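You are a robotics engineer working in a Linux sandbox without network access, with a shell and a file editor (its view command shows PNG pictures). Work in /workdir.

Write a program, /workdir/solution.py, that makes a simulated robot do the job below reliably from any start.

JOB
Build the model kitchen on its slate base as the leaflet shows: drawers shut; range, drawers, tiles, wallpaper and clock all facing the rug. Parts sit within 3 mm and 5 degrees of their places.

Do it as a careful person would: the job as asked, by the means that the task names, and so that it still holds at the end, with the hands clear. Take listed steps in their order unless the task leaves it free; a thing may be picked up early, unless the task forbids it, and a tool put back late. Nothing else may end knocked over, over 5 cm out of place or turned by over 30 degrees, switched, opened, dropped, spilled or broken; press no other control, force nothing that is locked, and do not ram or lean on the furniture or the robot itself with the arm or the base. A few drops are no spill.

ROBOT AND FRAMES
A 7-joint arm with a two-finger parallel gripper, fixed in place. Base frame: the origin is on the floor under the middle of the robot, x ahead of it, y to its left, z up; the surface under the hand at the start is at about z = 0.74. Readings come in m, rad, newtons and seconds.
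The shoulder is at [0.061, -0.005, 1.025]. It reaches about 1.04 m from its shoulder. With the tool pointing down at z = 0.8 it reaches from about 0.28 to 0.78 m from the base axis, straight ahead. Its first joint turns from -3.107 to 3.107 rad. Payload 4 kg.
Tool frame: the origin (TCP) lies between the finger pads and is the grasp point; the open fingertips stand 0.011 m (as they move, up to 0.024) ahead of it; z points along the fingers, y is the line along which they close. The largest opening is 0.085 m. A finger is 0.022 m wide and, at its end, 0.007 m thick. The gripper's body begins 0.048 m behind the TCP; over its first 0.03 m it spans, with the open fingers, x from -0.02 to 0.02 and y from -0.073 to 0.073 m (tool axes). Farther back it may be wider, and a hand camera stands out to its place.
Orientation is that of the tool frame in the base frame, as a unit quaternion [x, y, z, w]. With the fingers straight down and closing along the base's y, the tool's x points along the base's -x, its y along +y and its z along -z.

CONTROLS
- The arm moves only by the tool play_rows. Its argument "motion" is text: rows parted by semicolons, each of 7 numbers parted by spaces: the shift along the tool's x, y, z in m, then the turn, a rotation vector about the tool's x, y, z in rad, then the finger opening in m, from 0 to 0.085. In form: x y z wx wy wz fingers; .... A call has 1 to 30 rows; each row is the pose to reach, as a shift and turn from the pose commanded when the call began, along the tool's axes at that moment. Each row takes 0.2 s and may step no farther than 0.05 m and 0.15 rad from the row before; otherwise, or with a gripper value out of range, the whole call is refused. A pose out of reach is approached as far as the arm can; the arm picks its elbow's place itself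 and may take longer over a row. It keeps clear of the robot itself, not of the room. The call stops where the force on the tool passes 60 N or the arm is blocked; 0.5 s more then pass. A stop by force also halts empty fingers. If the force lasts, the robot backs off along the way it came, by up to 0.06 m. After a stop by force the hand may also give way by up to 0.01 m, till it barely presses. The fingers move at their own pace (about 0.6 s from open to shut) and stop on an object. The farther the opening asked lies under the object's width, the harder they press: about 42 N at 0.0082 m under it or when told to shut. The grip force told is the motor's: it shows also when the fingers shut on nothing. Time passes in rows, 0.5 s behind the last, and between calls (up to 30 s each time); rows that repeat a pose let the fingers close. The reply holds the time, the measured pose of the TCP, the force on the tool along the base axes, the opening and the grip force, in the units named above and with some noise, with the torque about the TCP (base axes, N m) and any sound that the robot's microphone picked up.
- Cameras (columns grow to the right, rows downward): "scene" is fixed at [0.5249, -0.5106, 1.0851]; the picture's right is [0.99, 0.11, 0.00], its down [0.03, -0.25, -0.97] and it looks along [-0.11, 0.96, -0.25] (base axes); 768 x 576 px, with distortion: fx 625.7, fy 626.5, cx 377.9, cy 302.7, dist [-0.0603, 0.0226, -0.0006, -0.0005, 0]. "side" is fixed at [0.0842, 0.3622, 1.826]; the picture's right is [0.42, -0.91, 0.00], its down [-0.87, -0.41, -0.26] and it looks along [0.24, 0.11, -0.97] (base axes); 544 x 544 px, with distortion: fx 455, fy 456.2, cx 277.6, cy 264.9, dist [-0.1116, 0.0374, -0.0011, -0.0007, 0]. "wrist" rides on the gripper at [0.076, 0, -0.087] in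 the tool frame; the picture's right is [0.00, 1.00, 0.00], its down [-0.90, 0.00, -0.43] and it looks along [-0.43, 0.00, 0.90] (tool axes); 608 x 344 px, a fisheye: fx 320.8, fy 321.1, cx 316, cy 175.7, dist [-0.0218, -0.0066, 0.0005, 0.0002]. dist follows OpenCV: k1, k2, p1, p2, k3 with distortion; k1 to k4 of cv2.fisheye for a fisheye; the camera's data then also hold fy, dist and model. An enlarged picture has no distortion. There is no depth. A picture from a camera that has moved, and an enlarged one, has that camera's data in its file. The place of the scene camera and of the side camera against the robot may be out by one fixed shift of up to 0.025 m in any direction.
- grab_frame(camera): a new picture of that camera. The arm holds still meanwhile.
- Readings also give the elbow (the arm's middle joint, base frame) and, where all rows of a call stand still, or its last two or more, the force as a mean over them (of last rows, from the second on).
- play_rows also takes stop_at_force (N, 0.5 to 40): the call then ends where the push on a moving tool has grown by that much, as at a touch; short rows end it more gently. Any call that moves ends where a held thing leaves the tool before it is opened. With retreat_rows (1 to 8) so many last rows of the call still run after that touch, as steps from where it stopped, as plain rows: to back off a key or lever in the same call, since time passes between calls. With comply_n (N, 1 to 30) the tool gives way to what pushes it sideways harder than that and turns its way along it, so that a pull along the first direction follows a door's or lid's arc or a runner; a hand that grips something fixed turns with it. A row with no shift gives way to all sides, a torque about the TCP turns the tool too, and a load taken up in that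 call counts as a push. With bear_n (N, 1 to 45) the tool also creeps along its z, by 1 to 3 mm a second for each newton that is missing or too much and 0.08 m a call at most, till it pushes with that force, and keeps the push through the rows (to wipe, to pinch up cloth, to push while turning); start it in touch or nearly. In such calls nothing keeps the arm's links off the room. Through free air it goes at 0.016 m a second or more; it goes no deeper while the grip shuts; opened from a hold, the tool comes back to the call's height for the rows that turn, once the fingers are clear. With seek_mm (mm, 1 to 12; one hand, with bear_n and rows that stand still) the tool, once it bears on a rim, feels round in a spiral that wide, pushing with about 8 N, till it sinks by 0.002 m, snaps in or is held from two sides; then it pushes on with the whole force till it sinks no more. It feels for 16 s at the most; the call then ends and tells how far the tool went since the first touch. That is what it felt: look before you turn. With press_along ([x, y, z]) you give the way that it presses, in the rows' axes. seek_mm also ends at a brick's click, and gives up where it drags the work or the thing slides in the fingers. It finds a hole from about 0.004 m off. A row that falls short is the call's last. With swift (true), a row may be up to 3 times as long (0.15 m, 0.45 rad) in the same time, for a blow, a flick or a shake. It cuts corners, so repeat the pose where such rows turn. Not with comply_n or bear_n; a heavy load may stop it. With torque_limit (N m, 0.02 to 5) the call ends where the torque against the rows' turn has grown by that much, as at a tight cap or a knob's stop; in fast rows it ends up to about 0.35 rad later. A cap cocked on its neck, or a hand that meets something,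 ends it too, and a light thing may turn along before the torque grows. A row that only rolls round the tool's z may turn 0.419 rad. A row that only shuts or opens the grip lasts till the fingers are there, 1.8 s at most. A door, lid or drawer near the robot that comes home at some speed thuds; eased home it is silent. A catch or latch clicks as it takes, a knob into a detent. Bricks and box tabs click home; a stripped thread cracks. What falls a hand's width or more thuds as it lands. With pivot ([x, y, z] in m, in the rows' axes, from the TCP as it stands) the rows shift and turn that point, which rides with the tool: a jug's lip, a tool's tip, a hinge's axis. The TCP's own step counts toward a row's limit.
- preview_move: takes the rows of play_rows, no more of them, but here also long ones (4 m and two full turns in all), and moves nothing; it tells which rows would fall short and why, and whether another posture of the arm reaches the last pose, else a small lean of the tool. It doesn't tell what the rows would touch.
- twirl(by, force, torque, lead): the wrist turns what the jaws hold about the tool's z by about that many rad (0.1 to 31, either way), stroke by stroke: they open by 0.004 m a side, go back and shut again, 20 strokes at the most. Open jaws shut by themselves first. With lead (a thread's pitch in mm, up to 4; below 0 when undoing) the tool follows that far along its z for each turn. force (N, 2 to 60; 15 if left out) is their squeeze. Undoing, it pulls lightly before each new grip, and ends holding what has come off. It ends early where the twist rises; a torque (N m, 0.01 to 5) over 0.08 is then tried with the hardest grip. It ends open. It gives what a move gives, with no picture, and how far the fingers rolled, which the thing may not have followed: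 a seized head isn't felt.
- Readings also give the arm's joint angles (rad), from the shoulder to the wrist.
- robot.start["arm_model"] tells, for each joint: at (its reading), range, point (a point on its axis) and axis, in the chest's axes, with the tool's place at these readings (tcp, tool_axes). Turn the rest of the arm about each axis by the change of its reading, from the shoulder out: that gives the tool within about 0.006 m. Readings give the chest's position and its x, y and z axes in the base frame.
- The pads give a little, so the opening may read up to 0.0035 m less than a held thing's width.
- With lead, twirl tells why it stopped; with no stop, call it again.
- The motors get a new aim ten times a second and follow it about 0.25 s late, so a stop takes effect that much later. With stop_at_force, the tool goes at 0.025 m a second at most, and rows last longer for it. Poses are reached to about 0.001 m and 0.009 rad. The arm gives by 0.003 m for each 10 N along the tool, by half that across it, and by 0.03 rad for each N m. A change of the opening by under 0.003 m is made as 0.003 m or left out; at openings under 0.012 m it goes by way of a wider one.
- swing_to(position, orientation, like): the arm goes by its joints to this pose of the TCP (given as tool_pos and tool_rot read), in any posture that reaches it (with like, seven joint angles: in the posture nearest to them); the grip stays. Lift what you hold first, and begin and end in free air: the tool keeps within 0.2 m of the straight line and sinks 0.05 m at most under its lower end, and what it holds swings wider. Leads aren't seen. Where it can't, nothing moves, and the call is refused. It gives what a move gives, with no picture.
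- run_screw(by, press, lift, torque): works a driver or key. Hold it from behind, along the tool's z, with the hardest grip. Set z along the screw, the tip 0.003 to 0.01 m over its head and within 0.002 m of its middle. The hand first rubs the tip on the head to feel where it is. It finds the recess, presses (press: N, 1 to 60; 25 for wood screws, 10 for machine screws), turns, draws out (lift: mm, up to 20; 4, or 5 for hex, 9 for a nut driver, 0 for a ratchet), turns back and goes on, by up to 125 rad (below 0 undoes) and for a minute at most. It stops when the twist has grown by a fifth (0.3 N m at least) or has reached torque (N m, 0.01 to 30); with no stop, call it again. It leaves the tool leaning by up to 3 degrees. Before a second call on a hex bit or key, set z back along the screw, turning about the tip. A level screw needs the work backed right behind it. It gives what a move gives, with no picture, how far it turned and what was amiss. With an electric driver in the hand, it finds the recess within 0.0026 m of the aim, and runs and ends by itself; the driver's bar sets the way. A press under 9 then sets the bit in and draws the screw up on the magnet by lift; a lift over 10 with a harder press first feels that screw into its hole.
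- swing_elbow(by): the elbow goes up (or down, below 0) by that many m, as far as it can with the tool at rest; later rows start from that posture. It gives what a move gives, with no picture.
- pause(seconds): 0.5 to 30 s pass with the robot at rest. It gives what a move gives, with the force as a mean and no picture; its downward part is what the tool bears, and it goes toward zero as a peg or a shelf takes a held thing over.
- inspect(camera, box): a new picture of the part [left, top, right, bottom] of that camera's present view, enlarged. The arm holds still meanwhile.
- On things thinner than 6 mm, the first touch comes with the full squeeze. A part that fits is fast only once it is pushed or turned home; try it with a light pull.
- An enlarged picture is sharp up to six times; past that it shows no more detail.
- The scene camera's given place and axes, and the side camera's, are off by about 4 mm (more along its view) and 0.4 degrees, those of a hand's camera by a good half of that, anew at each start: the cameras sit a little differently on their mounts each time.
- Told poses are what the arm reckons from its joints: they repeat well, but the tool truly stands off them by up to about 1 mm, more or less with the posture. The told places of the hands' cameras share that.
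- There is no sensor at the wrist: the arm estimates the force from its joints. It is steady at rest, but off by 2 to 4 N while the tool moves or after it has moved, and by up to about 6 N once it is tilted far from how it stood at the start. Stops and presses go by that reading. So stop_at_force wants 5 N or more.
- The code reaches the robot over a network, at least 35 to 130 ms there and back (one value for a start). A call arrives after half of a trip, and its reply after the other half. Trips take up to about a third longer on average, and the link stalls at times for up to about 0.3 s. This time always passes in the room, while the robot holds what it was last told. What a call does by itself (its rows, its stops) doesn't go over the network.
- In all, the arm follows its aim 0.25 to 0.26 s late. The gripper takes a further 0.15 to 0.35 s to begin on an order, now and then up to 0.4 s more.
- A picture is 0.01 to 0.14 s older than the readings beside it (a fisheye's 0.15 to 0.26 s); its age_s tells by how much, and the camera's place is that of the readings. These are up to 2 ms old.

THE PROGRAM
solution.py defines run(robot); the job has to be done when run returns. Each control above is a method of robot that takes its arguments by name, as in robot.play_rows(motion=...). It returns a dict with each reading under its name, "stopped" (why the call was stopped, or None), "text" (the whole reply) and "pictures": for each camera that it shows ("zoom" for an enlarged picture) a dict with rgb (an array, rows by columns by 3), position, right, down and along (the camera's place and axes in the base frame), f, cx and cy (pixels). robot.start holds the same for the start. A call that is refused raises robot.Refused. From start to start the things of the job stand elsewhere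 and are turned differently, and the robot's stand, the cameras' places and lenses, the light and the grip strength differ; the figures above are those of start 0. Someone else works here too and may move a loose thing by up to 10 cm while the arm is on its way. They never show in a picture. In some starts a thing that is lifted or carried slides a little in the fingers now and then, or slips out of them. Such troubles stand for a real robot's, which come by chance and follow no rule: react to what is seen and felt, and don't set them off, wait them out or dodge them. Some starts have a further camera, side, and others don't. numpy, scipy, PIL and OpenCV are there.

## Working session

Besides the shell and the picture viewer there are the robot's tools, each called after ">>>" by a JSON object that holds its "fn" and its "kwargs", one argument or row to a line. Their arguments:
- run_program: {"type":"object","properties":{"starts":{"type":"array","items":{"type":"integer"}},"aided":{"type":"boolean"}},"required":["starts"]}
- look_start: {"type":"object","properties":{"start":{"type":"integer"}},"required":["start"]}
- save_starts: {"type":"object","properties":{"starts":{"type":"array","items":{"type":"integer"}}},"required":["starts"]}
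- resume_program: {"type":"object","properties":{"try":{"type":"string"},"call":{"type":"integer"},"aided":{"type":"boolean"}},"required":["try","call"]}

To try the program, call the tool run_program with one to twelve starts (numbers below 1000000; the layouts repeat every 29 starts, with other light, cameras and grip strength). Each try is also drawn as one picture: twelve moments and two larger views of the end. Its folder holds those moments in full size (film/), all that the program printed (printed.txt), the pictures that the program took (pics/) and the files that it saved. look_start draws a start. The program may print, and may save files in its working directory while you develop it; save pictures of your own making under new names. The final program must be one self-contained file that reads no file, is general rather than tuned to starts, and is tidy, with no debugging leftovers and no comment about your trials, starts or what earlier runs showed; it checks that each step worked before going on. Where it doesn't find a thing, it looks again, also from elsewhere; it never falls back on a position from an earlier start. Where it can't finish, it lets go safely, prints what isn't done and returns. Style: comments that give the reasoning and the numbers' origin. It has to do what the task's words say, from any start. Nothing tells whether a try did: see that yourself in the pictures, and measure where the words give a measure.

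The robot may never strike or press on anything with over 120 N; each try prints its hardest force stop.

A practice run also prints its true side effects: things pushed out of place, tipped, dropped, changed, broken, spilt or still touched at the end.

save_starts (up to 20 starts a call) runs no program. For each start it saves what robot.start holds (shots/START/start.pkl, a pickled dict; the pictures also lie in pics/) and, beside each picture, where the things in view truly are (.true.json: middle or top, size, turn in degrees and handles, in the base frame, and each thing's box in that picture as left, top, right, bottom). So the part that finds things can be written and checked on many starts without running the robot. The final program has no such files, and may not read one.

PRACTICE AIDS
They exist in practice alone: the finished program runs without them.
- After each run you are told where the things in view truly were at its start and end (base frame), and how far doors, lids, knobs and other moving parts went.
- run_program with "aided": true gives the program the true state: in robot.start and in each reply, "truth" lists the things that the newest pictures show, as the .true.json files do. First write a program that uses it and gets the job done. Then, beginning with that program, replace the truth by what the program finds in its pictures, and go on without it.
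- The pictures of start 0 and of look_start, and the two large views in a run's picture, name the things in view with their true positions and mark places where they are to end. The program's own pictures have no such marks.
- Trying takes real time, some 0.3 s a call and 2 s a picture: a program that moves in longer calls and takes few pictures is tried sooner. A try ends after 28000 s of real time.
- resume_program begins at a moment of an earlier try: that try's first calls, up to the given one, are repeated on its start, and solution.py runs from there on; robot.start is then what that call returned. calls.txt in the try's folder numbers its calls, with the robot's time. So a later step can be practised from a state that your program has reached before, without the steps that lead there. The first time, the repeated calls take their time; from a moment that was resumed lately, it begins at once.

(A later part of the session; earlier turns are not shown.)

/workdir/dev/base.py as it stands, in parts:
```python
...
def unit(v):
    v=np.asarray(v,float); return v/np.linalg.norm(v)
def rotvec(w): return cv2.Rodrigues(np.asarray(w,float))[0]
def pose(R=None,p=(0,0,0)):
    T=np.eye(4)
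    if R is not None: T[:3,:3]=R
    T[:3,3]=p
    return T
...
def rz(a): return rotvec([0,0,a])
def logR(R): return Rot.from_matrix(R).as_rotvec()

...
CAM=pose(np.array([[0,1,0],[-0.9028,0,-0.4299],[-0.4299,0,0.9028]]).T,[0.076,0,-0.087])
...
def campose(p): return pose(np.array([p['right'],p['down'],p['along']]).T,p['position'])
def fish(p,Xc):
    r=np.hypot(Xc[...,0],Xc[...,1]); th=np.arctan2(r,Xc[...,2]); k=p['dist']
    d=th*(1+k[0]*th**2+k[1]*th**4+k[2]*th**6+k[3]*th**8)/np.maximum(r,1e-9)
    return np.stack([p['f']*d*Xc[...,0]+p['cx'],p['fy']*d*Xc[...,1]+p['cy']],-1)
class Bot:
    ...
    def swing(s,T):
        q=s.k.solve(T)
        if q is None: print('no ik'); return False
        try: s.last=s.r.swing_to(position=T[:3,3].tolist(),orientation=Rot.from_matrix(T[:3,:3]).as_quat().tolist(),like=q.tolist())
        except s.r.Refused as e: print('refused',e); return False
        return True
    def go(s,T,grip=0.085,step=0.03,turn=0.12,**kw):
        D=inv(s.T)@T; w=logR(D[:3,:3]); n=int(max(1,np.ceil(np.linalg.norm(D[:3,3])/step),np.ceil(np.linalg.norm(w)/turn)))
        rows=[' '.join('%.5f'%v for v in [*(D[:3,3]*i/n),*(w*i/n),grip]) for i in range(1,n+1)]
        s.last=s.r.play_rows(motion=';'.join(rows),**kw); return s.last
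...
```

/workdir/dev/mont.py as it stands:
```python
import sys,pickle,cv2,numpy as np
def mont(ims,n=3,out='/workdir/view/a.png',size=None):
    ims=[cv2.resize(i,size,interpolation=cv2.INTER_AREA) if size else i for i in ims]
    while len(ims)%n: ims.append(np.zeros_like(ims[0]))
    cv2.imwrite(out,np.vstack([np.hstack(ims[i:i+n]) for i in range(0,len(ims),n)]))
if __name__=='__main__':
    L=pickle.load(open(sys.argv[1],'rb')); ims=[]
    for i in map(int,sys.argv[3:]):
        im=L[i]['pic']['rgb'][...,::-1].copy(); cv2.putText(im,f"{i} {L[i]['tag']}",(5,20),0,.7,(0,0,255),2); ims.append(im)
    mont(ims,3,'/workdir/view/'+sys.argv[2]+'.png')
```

View /workdir/view/a.png

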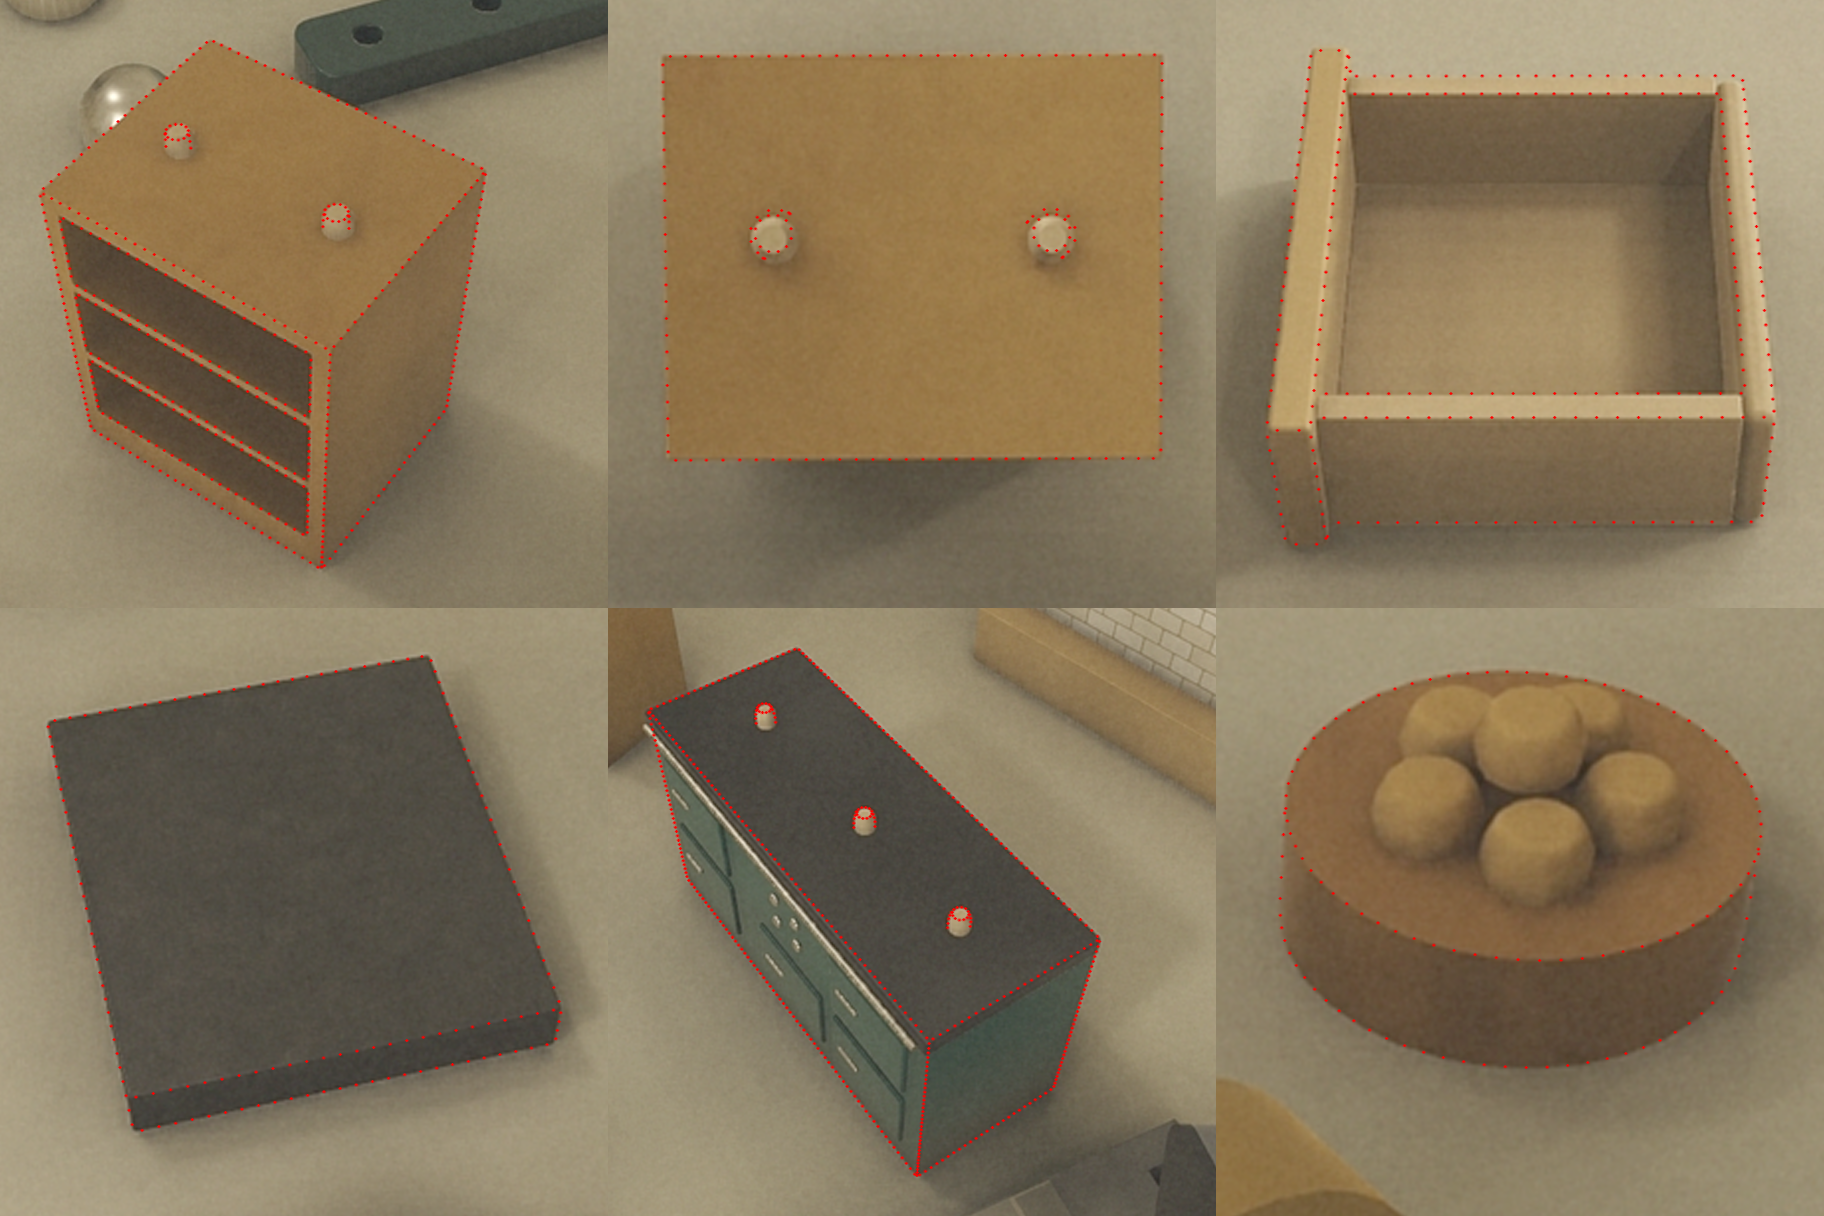

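```bash
cd /workdir; sed -i '1s/split("if __name__")/split("\\nif __name__")/' dev/m4.py; python3 dev/m4.py
```

```text
[[0.51 0.18 0.77]] [[0.66 0.24 0.76]] [[0.83 0.34 0.75]] [[0.41 0.63 0.75]
 [0.54 0.46 0.75]
 [0.47 0.54 0.75]]
rms 0.06513538449669343 inl 0.8537918896795677 mount [ 4.06  1.92 -5.88] [-0.06  0.16 -0.01]
lid [ 73.58 616.36 740.5 ] -3.0 {'r': 15.46, 'h1': 9.11, 'h': 11.0, 'r2': 14.94}
rms 0.08863647003607736 inl 0.6886693077008345 mount [ 4.06  1.92 -5.88] [-0.06  0.16 -0.01]
clock [514.56 183.99 740.5 ] -125.47 {'r': 13.93, 't': 12.08, 'zc': 20.43, 'fw': 21.8, 'fd': 13.74, 'fh': 7.74, 'fr': 12.2}
rms 0.059788184971437744 inl 0.909930847661569 mount [ 4.06  1.92 -5.88] [-0.06  0.16 -0.01]
plant [659.42 243.16 740.5 ] 0.0 {'r0': 7.96, 'r1': 9.47, 'h': 15.58}
rms 0.08871519989966806 inl 0.6614624102368278 mount [ 4.06  1.92 -5.88] [-0.06  0.16 -0.01]
vase [836.9  339.44 740.5 ] -3.0 {'r0': 7.58, 'r1': 9.19, 'h1': 6.22, 'r2': 8.83, 'h2': 11.73, 'rn': 3.5, 'h3': 15.95, 'h': 19.86}
rms 0.08830554539983772 inl 0.5569061417525926 mount [ 4.06  1.92 -5.88] [-0.06  0.16 -0.01]
mantel [465.46 540.6  740.5 ] -53.47 {'l': 204.65, 'd': 19.96, 'h': 13.55, 'p1': -65.45, 'p2': -19.94, 'p3': 60.9, 'py': -0.71, 'ph': 6.11, 'bw': 9.85, 'bd': 4.32}
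```

View /workdir/view/a.png

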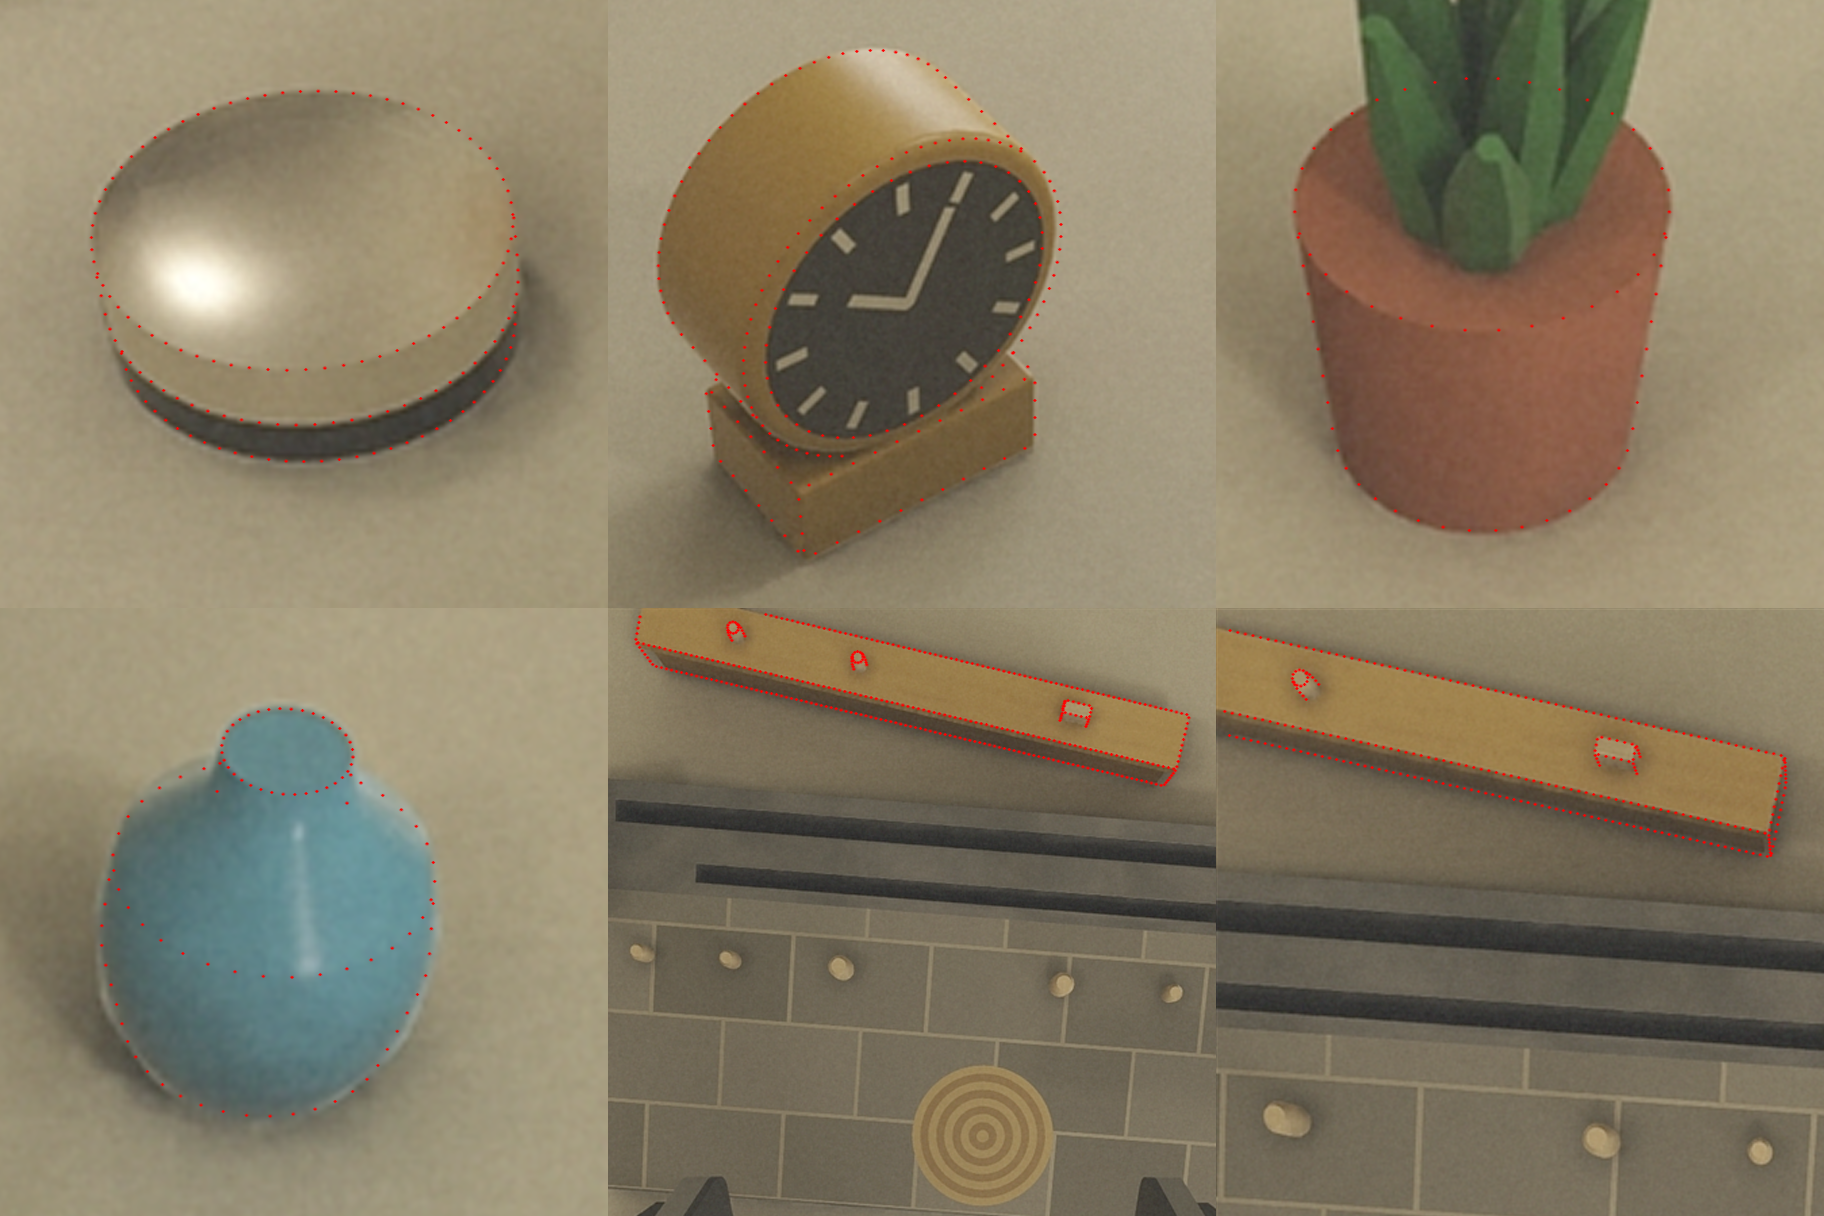

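```bash
cd /workdir
cat > solution.py <<'E'
import sys,os
sys.path.insert(0,'/workdir/dev')
from base import *
LOG=open('log.txt','w')
def log(*a): print(*a,file=LOG,flush=True)
def keep(b,r,tag): b.log.append(dict(tag=tag,pic=r['pictures']['zoom'],T=b.T,last={k:v for k,v in b.last.items() if k!='pictures'}))
def look(b,X,half,tag):
    C=b.T@CAM; Xc=C[:3,:3].T@(np.array(X)-C[:3,3]); u=fish(b.wp,Xc); h=min(171,320*half/np.linalg.norm(Xc))
    u=np.clip(u,h,[608-h,344-h])
    keep(b,b.r.inspect(camera='wrist',box=[int(round(v)) for v in (u[0]-h,u[1]-h,u[0]+h,u[1]+h)]),tag)
def scene(b,P,half,tag):
    sc=b.r.start['pictures']['scene']
    Xc=campose(sc)[:3,:3].T@(P-sc['position']); u=sc['f']*Xc[:2]/Xc[2]+[sc['cx'],sc['cy']]; h=sc['f']*half/Xc[2]
    keep(b,b.r.inspect(camera='scene',box=[int(max(0,v)) for v in (u[0]-h,u[1]-h,u[0]+h,u[1]+h)]),tag)
def tip(g): return 0.0243-(0.0569-np.sqrt(0.05715**2-(g/2-0.005)**2))*0.965
def run(robot):
    b=Bot(robot); np.set_printoptions(precision=2,suppress=True)
    def up(T,z=1.0): H=T.copy(); H[2,3]=z; return H
    def err(T): return np.r_[(b.T[:3,3]-T[:3,3])*1e3,logR(b.T[:3,:3]@T[:3,:3].T)*1e3]
    def do(tag,x,y,yaw,w,ztip,half,ext,tilt=0,test=0):
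        R=rz(np.radians(yaw))@np.diag([1,-1,-1])@rotvec([0,-np.radians(tilt),0])
        T=pose(R,np.array([x,y,0.74+ztip])-R[:,2]*tip(w)); g=min(0.085,w+0.02)
        b.go(up(b.T),g)
        if test==2: b.swing(up(T,0.95))
        b.go(up(T,0.92),g); look(b,[x,y,0.75],half*1.3,tag+' pre')
        if test==1:
            H=up(T,0.88)
            for k in range(6): b.go(H,g); log('corr',err(H),b.last['time_s'])
            for k in range(3): b.last=robot.pause(seconds=1); log('pause',err(H))
            for k in range(6): b.last=robot.play_rows(motion=f'0.0002 0 0 0 0 0 {g}'); log('step',err(H))
        b.go(up(T,T[2,3]+0.02),g); b.go(T,g,step=0.01); log(tag,'at',err(T))
        b.last=robot.play_rows(motion=f'0 0 0 0 0 0 {max(0,w-0.009)}'); g2=max(0,w-0.009)
        log(tag,'grip',b.last['opening'],b.last['grasp_force'],b.last['wrist_force'],err(T))
        b.go(up(T,0.9),g2); look(b,(b.T@[0,0,tip(w)+ztip-ext/2,1])[:3],half*1.3,tag+' held'); b.go(up(T),g2)
        P=np.array([0.5,-0.06,1.0]); z=unit(robot.start['pictures']['scene']['position']-P)
        x_=unit(np.cross(z,[1,0,0])); x_*=np.sign(x_[2]); S=pose(np.array([x_,np.cross(z,x_),z]).T,P)
        b.go(up(pose(rz(0)@np.diag([1,-1,-1]),P)),g2)
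        for a in ((0,0),(0.35,0.3)):
            b.go(S@pose(rotvec([0,np.radians(tilt),0])@rotvec([a[0],a[1],0])),g2); b.last=robot.pause(seconds=0.5); scene(b,(b.T@[0,0,tip(w)+ztip,1])[:3],half,tag+' under')
        log(tag,'after',b.last['opening'],b.last['grasp_force'])
        b.go(up(pose(rz(0)@np.diag([1,-1,-1]),P)),g2)
        b.go(up(T),g2); b.go(up(T,T[2,3]+0.01),g2); b.go(T,g2,step=0.005); b.go(T,g); b.go(up(T),g)
    b.swing(pose(rz(0.7)@np.diag([1,-1,-1]),[0.35,0.35,1.0]))
    do('carc',.2404,.398,44.2,.058,.045,.04,.07,test=1)
    do('worktop',.1372,.5702,42.9,.058,.001,.04,.008)
    do('lid',.0736,.6164,60,.031,.001,.025,.01)
    do('range',.2524,.6153,-35.55,.050,.05,.08,.07)
    do('scone',.5169,.254,0,.034,.001,.025,.015)
    do('clock',.5146,.184,-35.5,.028,.012,.025,.03)
    do('plant',.6594,.2432,20,.019,.006,.025,.03)
    do('mantel',.4655,.5406,-53.5,.020,.002,.115,.013)
    pickle.dump(b.log,open('log.pkl','wb'))
E
```

```text
(no output)
```

>>> {"fn": "run_program", "kwargs": {
  "starts": [0]
}}

```text
start 0: the program ran to its end; ended at 333 s after 192 calls; force stops 0; side effects: none; picture: runs/008_start0/film.png
truly, at the start (base frame, m): model range middle [0.253, 0.615, 0.778], turned -35.0 degrees; model hotplate lid middle [0.015, 0.649, 0.746], turned 38.0 degrees; model hotplate lid middle [0.074, 0.616, 0.746], turned 36.0 degrees; model scone board middle [0.518, 0.253, 0.749], turned -68.0 degrees; model unit carcass middle [0.241, 0.397, 0.776], turned -46.0 degrees; model worktop middle [0.138, 0.57, 0.744], turned -47.0 degrees; model drawer middle [0.59, 0.284, 0.749], turned 74.0 degrees; model drawer middle [0.618, 0.111, 0.749], turned 102.0 degrees; model drawer middle [0.42, 0.243, 0.749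], turned 126.0 degrees; model unit carcass middle [0.111, 0.703, 0.776], turned -15.0 degrees; model worktop middle [0.187, 0.502, 0.744], turned -49.0 degrees; model drawer middle [0.349, 0.29, 0.749], turned 132.0 degrees; model drawer middle [0.674, 0.328, 0.749], turned 104.0 degrees; model drawer middle [0.602, 0.428, 0.749], turned 71.0 degrees; model tile panel middle [0.332, 0.76, 0.81], turned -26.0 degrees; model wallpaper wall middle [0.351, 0.8, 0.843], turned -26.0 degrees
truly, at the end (base frame, m): model range middle [0.254, 0.615, 0.778], turned -35.0 degrees; model hotplate lid middle [0.015, 0.649, 0.746], turned 38.0 degrees; model hotplate lid middle [0.073, 0.616, 0.746], turned 36.0 degrees; model scone board middle [0.518, 0.254, 0.749], turned -68.0 degrees; model unit carcass middle [0.241, 0.397, 0.776], turned -46.0 degrees; model worktop middle [0.137, 0.57, 0.744], turned -48.0 degrees; model drawer middle [0.59, 0.284, 0.749], turned 74.0 degrees; model drawer middle [0.618, 0.111, 0.749], turned 102.0 degrees; model drawer middle [0.42, 0.243, 0.749], turned 126.0 degrees; model unit carcass middle [0.111, 0.703, 0.776], turned -15.0 degrees; model worktop middle [0.187, 0.502, 0.744], turned -49.0 degrees; model drawer middle [0.349, 0.29, 0.749], turned 132.0 degrees; model drawer middle [0.674, 0.328, 0.749], turned 104.0 degrees; model drawer middle [0.602, 0.428, 0.749], turned 71.0 degrees; model tile panel middle [0.332, 0.76, 0.81], turned -26.0 degrees; model wallpaper wall middle [0.351, 0.8, 0.843], turned -26.0 degrees
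```

```bash
cd /workdir; R=$(ls -d runs/* | tail -1); cat $R/log.txt; python3 dev/mont.py $R/log.pkl a 2 3 6 10 14 18; python3 dev/mont.py $R/log.pkl b 22 26 27 30 31 15
```

```text
corr [-0.5   0.1   0.2  -0.75  1.85  3.69] 12.0
corr [ 0.9  -0.1   0.6   0.    0.   -5.23] 12.8
corr [-0.7 -0.4  0.3  0.   0.   6.3] 13.5
corr [ 0.2   0.7  -0.8   0.    0.   -5.23] 14.3
corr [ 0.4  -0.3   0.5   0.    0.    5.54] 15.0
corr [-0.5  -0.3  -0.6  -0.75  1.85 -4.48] 15.8
pause [ 0.   -0.2  -0.2   0.    0.   -4.48]
pause [-0.1  -0.2  -0.2   0.    0.   -4.48]
pause [ 0.   -0.2  -0.2   0.    0.   -4.48]
step [ 0.   -0.2  -0.2   0.    0.   -4.48]
step [ 0.   -0.2  -0.2   0.    0.   -4.48]
step [ 0.   -0.2  -0.2   0.    0.   -4.48]
step [-0.2   0.7  -0.1   0.    0.   -2.62]
step [-0.2   0.7  -0.1   0.    0.   -4.48]
step [ 1.1   1.   -0.1   0.    0.   -4.48]
carc at [ 0.2   0.3   0.46 -0.75  1.85  5.54]
carc grip 0.058 41.1 [0.5, -0.1, 2.4] [ 0.2   0.6   0.86 -1.1  -2.6   5.54]
carc after 0.058 41.5
worktop at [-0.1   0.   -0.54 -3.72 -1.46 -1.48]
worktop grip 0.058 36.1 [-0.7, -0.8, -0.2] [-0.1   0.   -0.34 -1.13 -2.59 -1.48]
worktop after 0.058 36.2
lid at [-0.9   0.2   0.7   2.73 -0.73  0.03]
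lid grip 0.0308 34.0 [0.6, -0.7, -1.1] [-0.4   0.1   0.7   2.46  3.73  1.76]
lid after 0.0308 33.6
range at [-0.8   0.1  -0.65  1.29 -2.51  2.89]
range grip 0.0507 39.8 [1.2, 0.9, 0.0] [-0.5   0.4  -0.55  1.29 -2.51  2.89]
range after 0.0507 39.2
scone at [-0.3  -0.5   0.39  0.    6.    0.  ]
scone grip 0.0339 41.1 [-1.5, 0.3, -0.4] [-0.4  -0.5   0.29  0.    6.    0.  ]
scone after 0.0339 41.2
clock at [ 0.2  -0.1   0.15  6.93  1.98 -2.4 ]
clock grip 0.0277 33.4 [-0.3, -0.4, 0.8] [ 0.4  -0.1   0.45  6.32  0.08 -2.4 ]
clock after 0.0277 33.0
plant at [-0.8   1.1  -4.97  3.24  4.63  0.63]
plant grip 0.0101 0.0 [-0.8, -0.3, -0.6] [-0.9   1.   -5.07  3.24  4.63  0.63]
plant after 0.0101 0.1
mantel at [-0.3   0.1   0.17  1.81  8.04  4.67]
mantel grip 0.0193 33.0 [-0.4, 0.8, 0.4] [-0.3   0.2   0.27  1.81  8.04  4.67]
mantel after 0.0193 33.2
```

View /workdir/view/a.png

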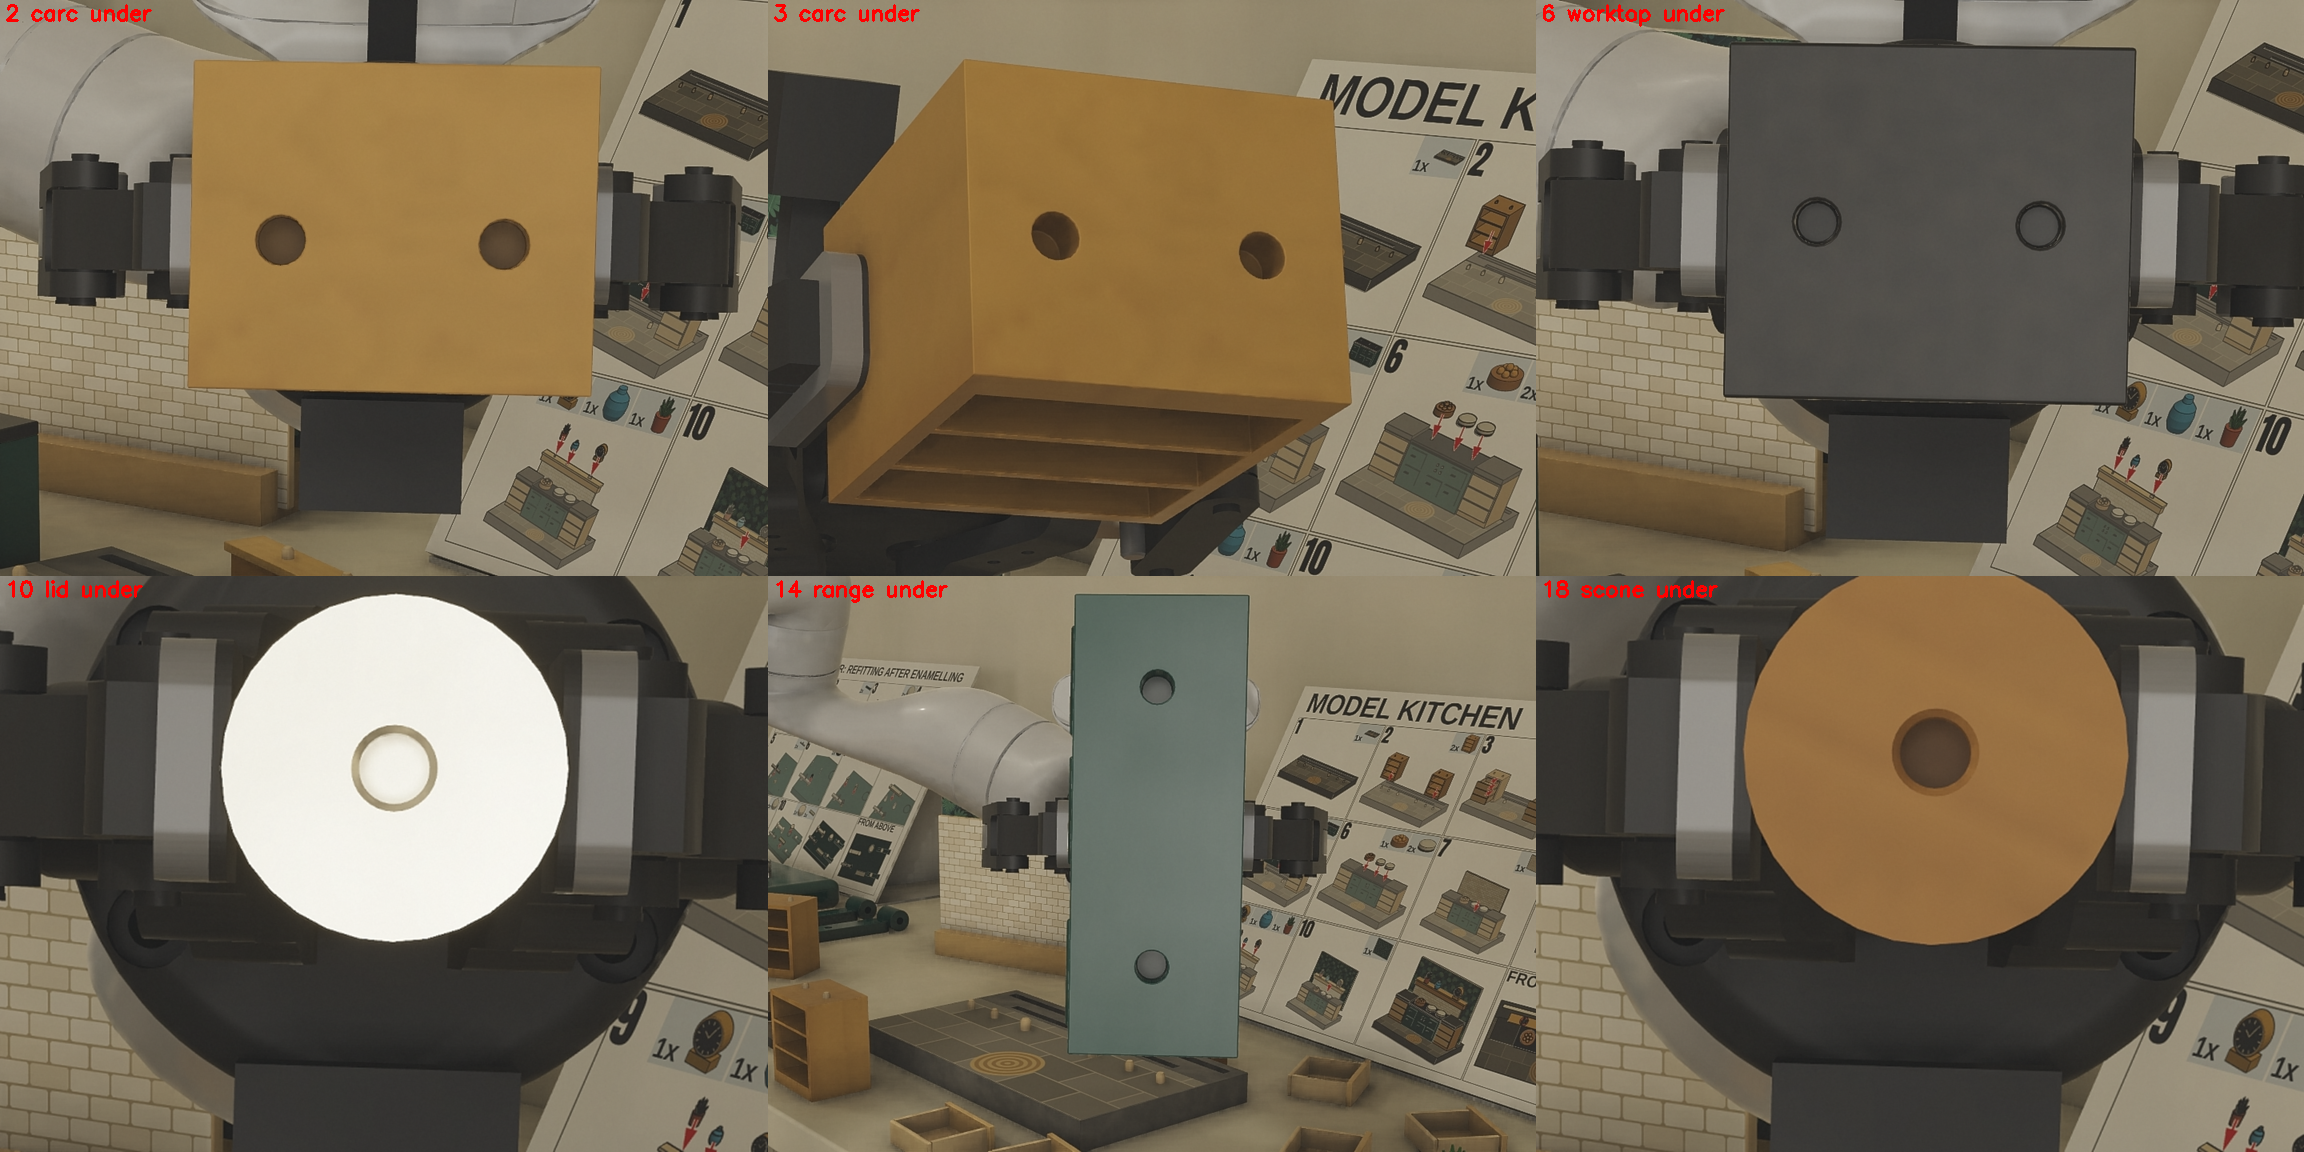

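```bash
cd /workdir; R=$(ls -d runs/* | tail -1); python3 dev/mont.py $R/log.pkl b 22 24 25 30 31 29
```

```text
Traceback (most recent call last):
  File "/workdir/dev/mont.py", line 10, in <module>
    mont(ims,3,'/workdir/view/'+sys.argv[2]+'.png')
    ~~~~^^^^^^^^^^^^^^^^^^^^^^^^^^^^^^^^^^^^^^^^^^^
  File "/workdir/dev/mont.py", line 5, in mont
    cv2.imwrite(out,np.vstack([np.hstack(ims[i:i+n]) for i in range(0,len(ims),n)]))
                               ~~~~~~~~~^^^^^^^^^^^^
ValueError: all the input array dimensions except for the concatenation axis must match exactly, but along dimension 0, the array at index 0 has size 576 and the array at index 1 has size 608
```

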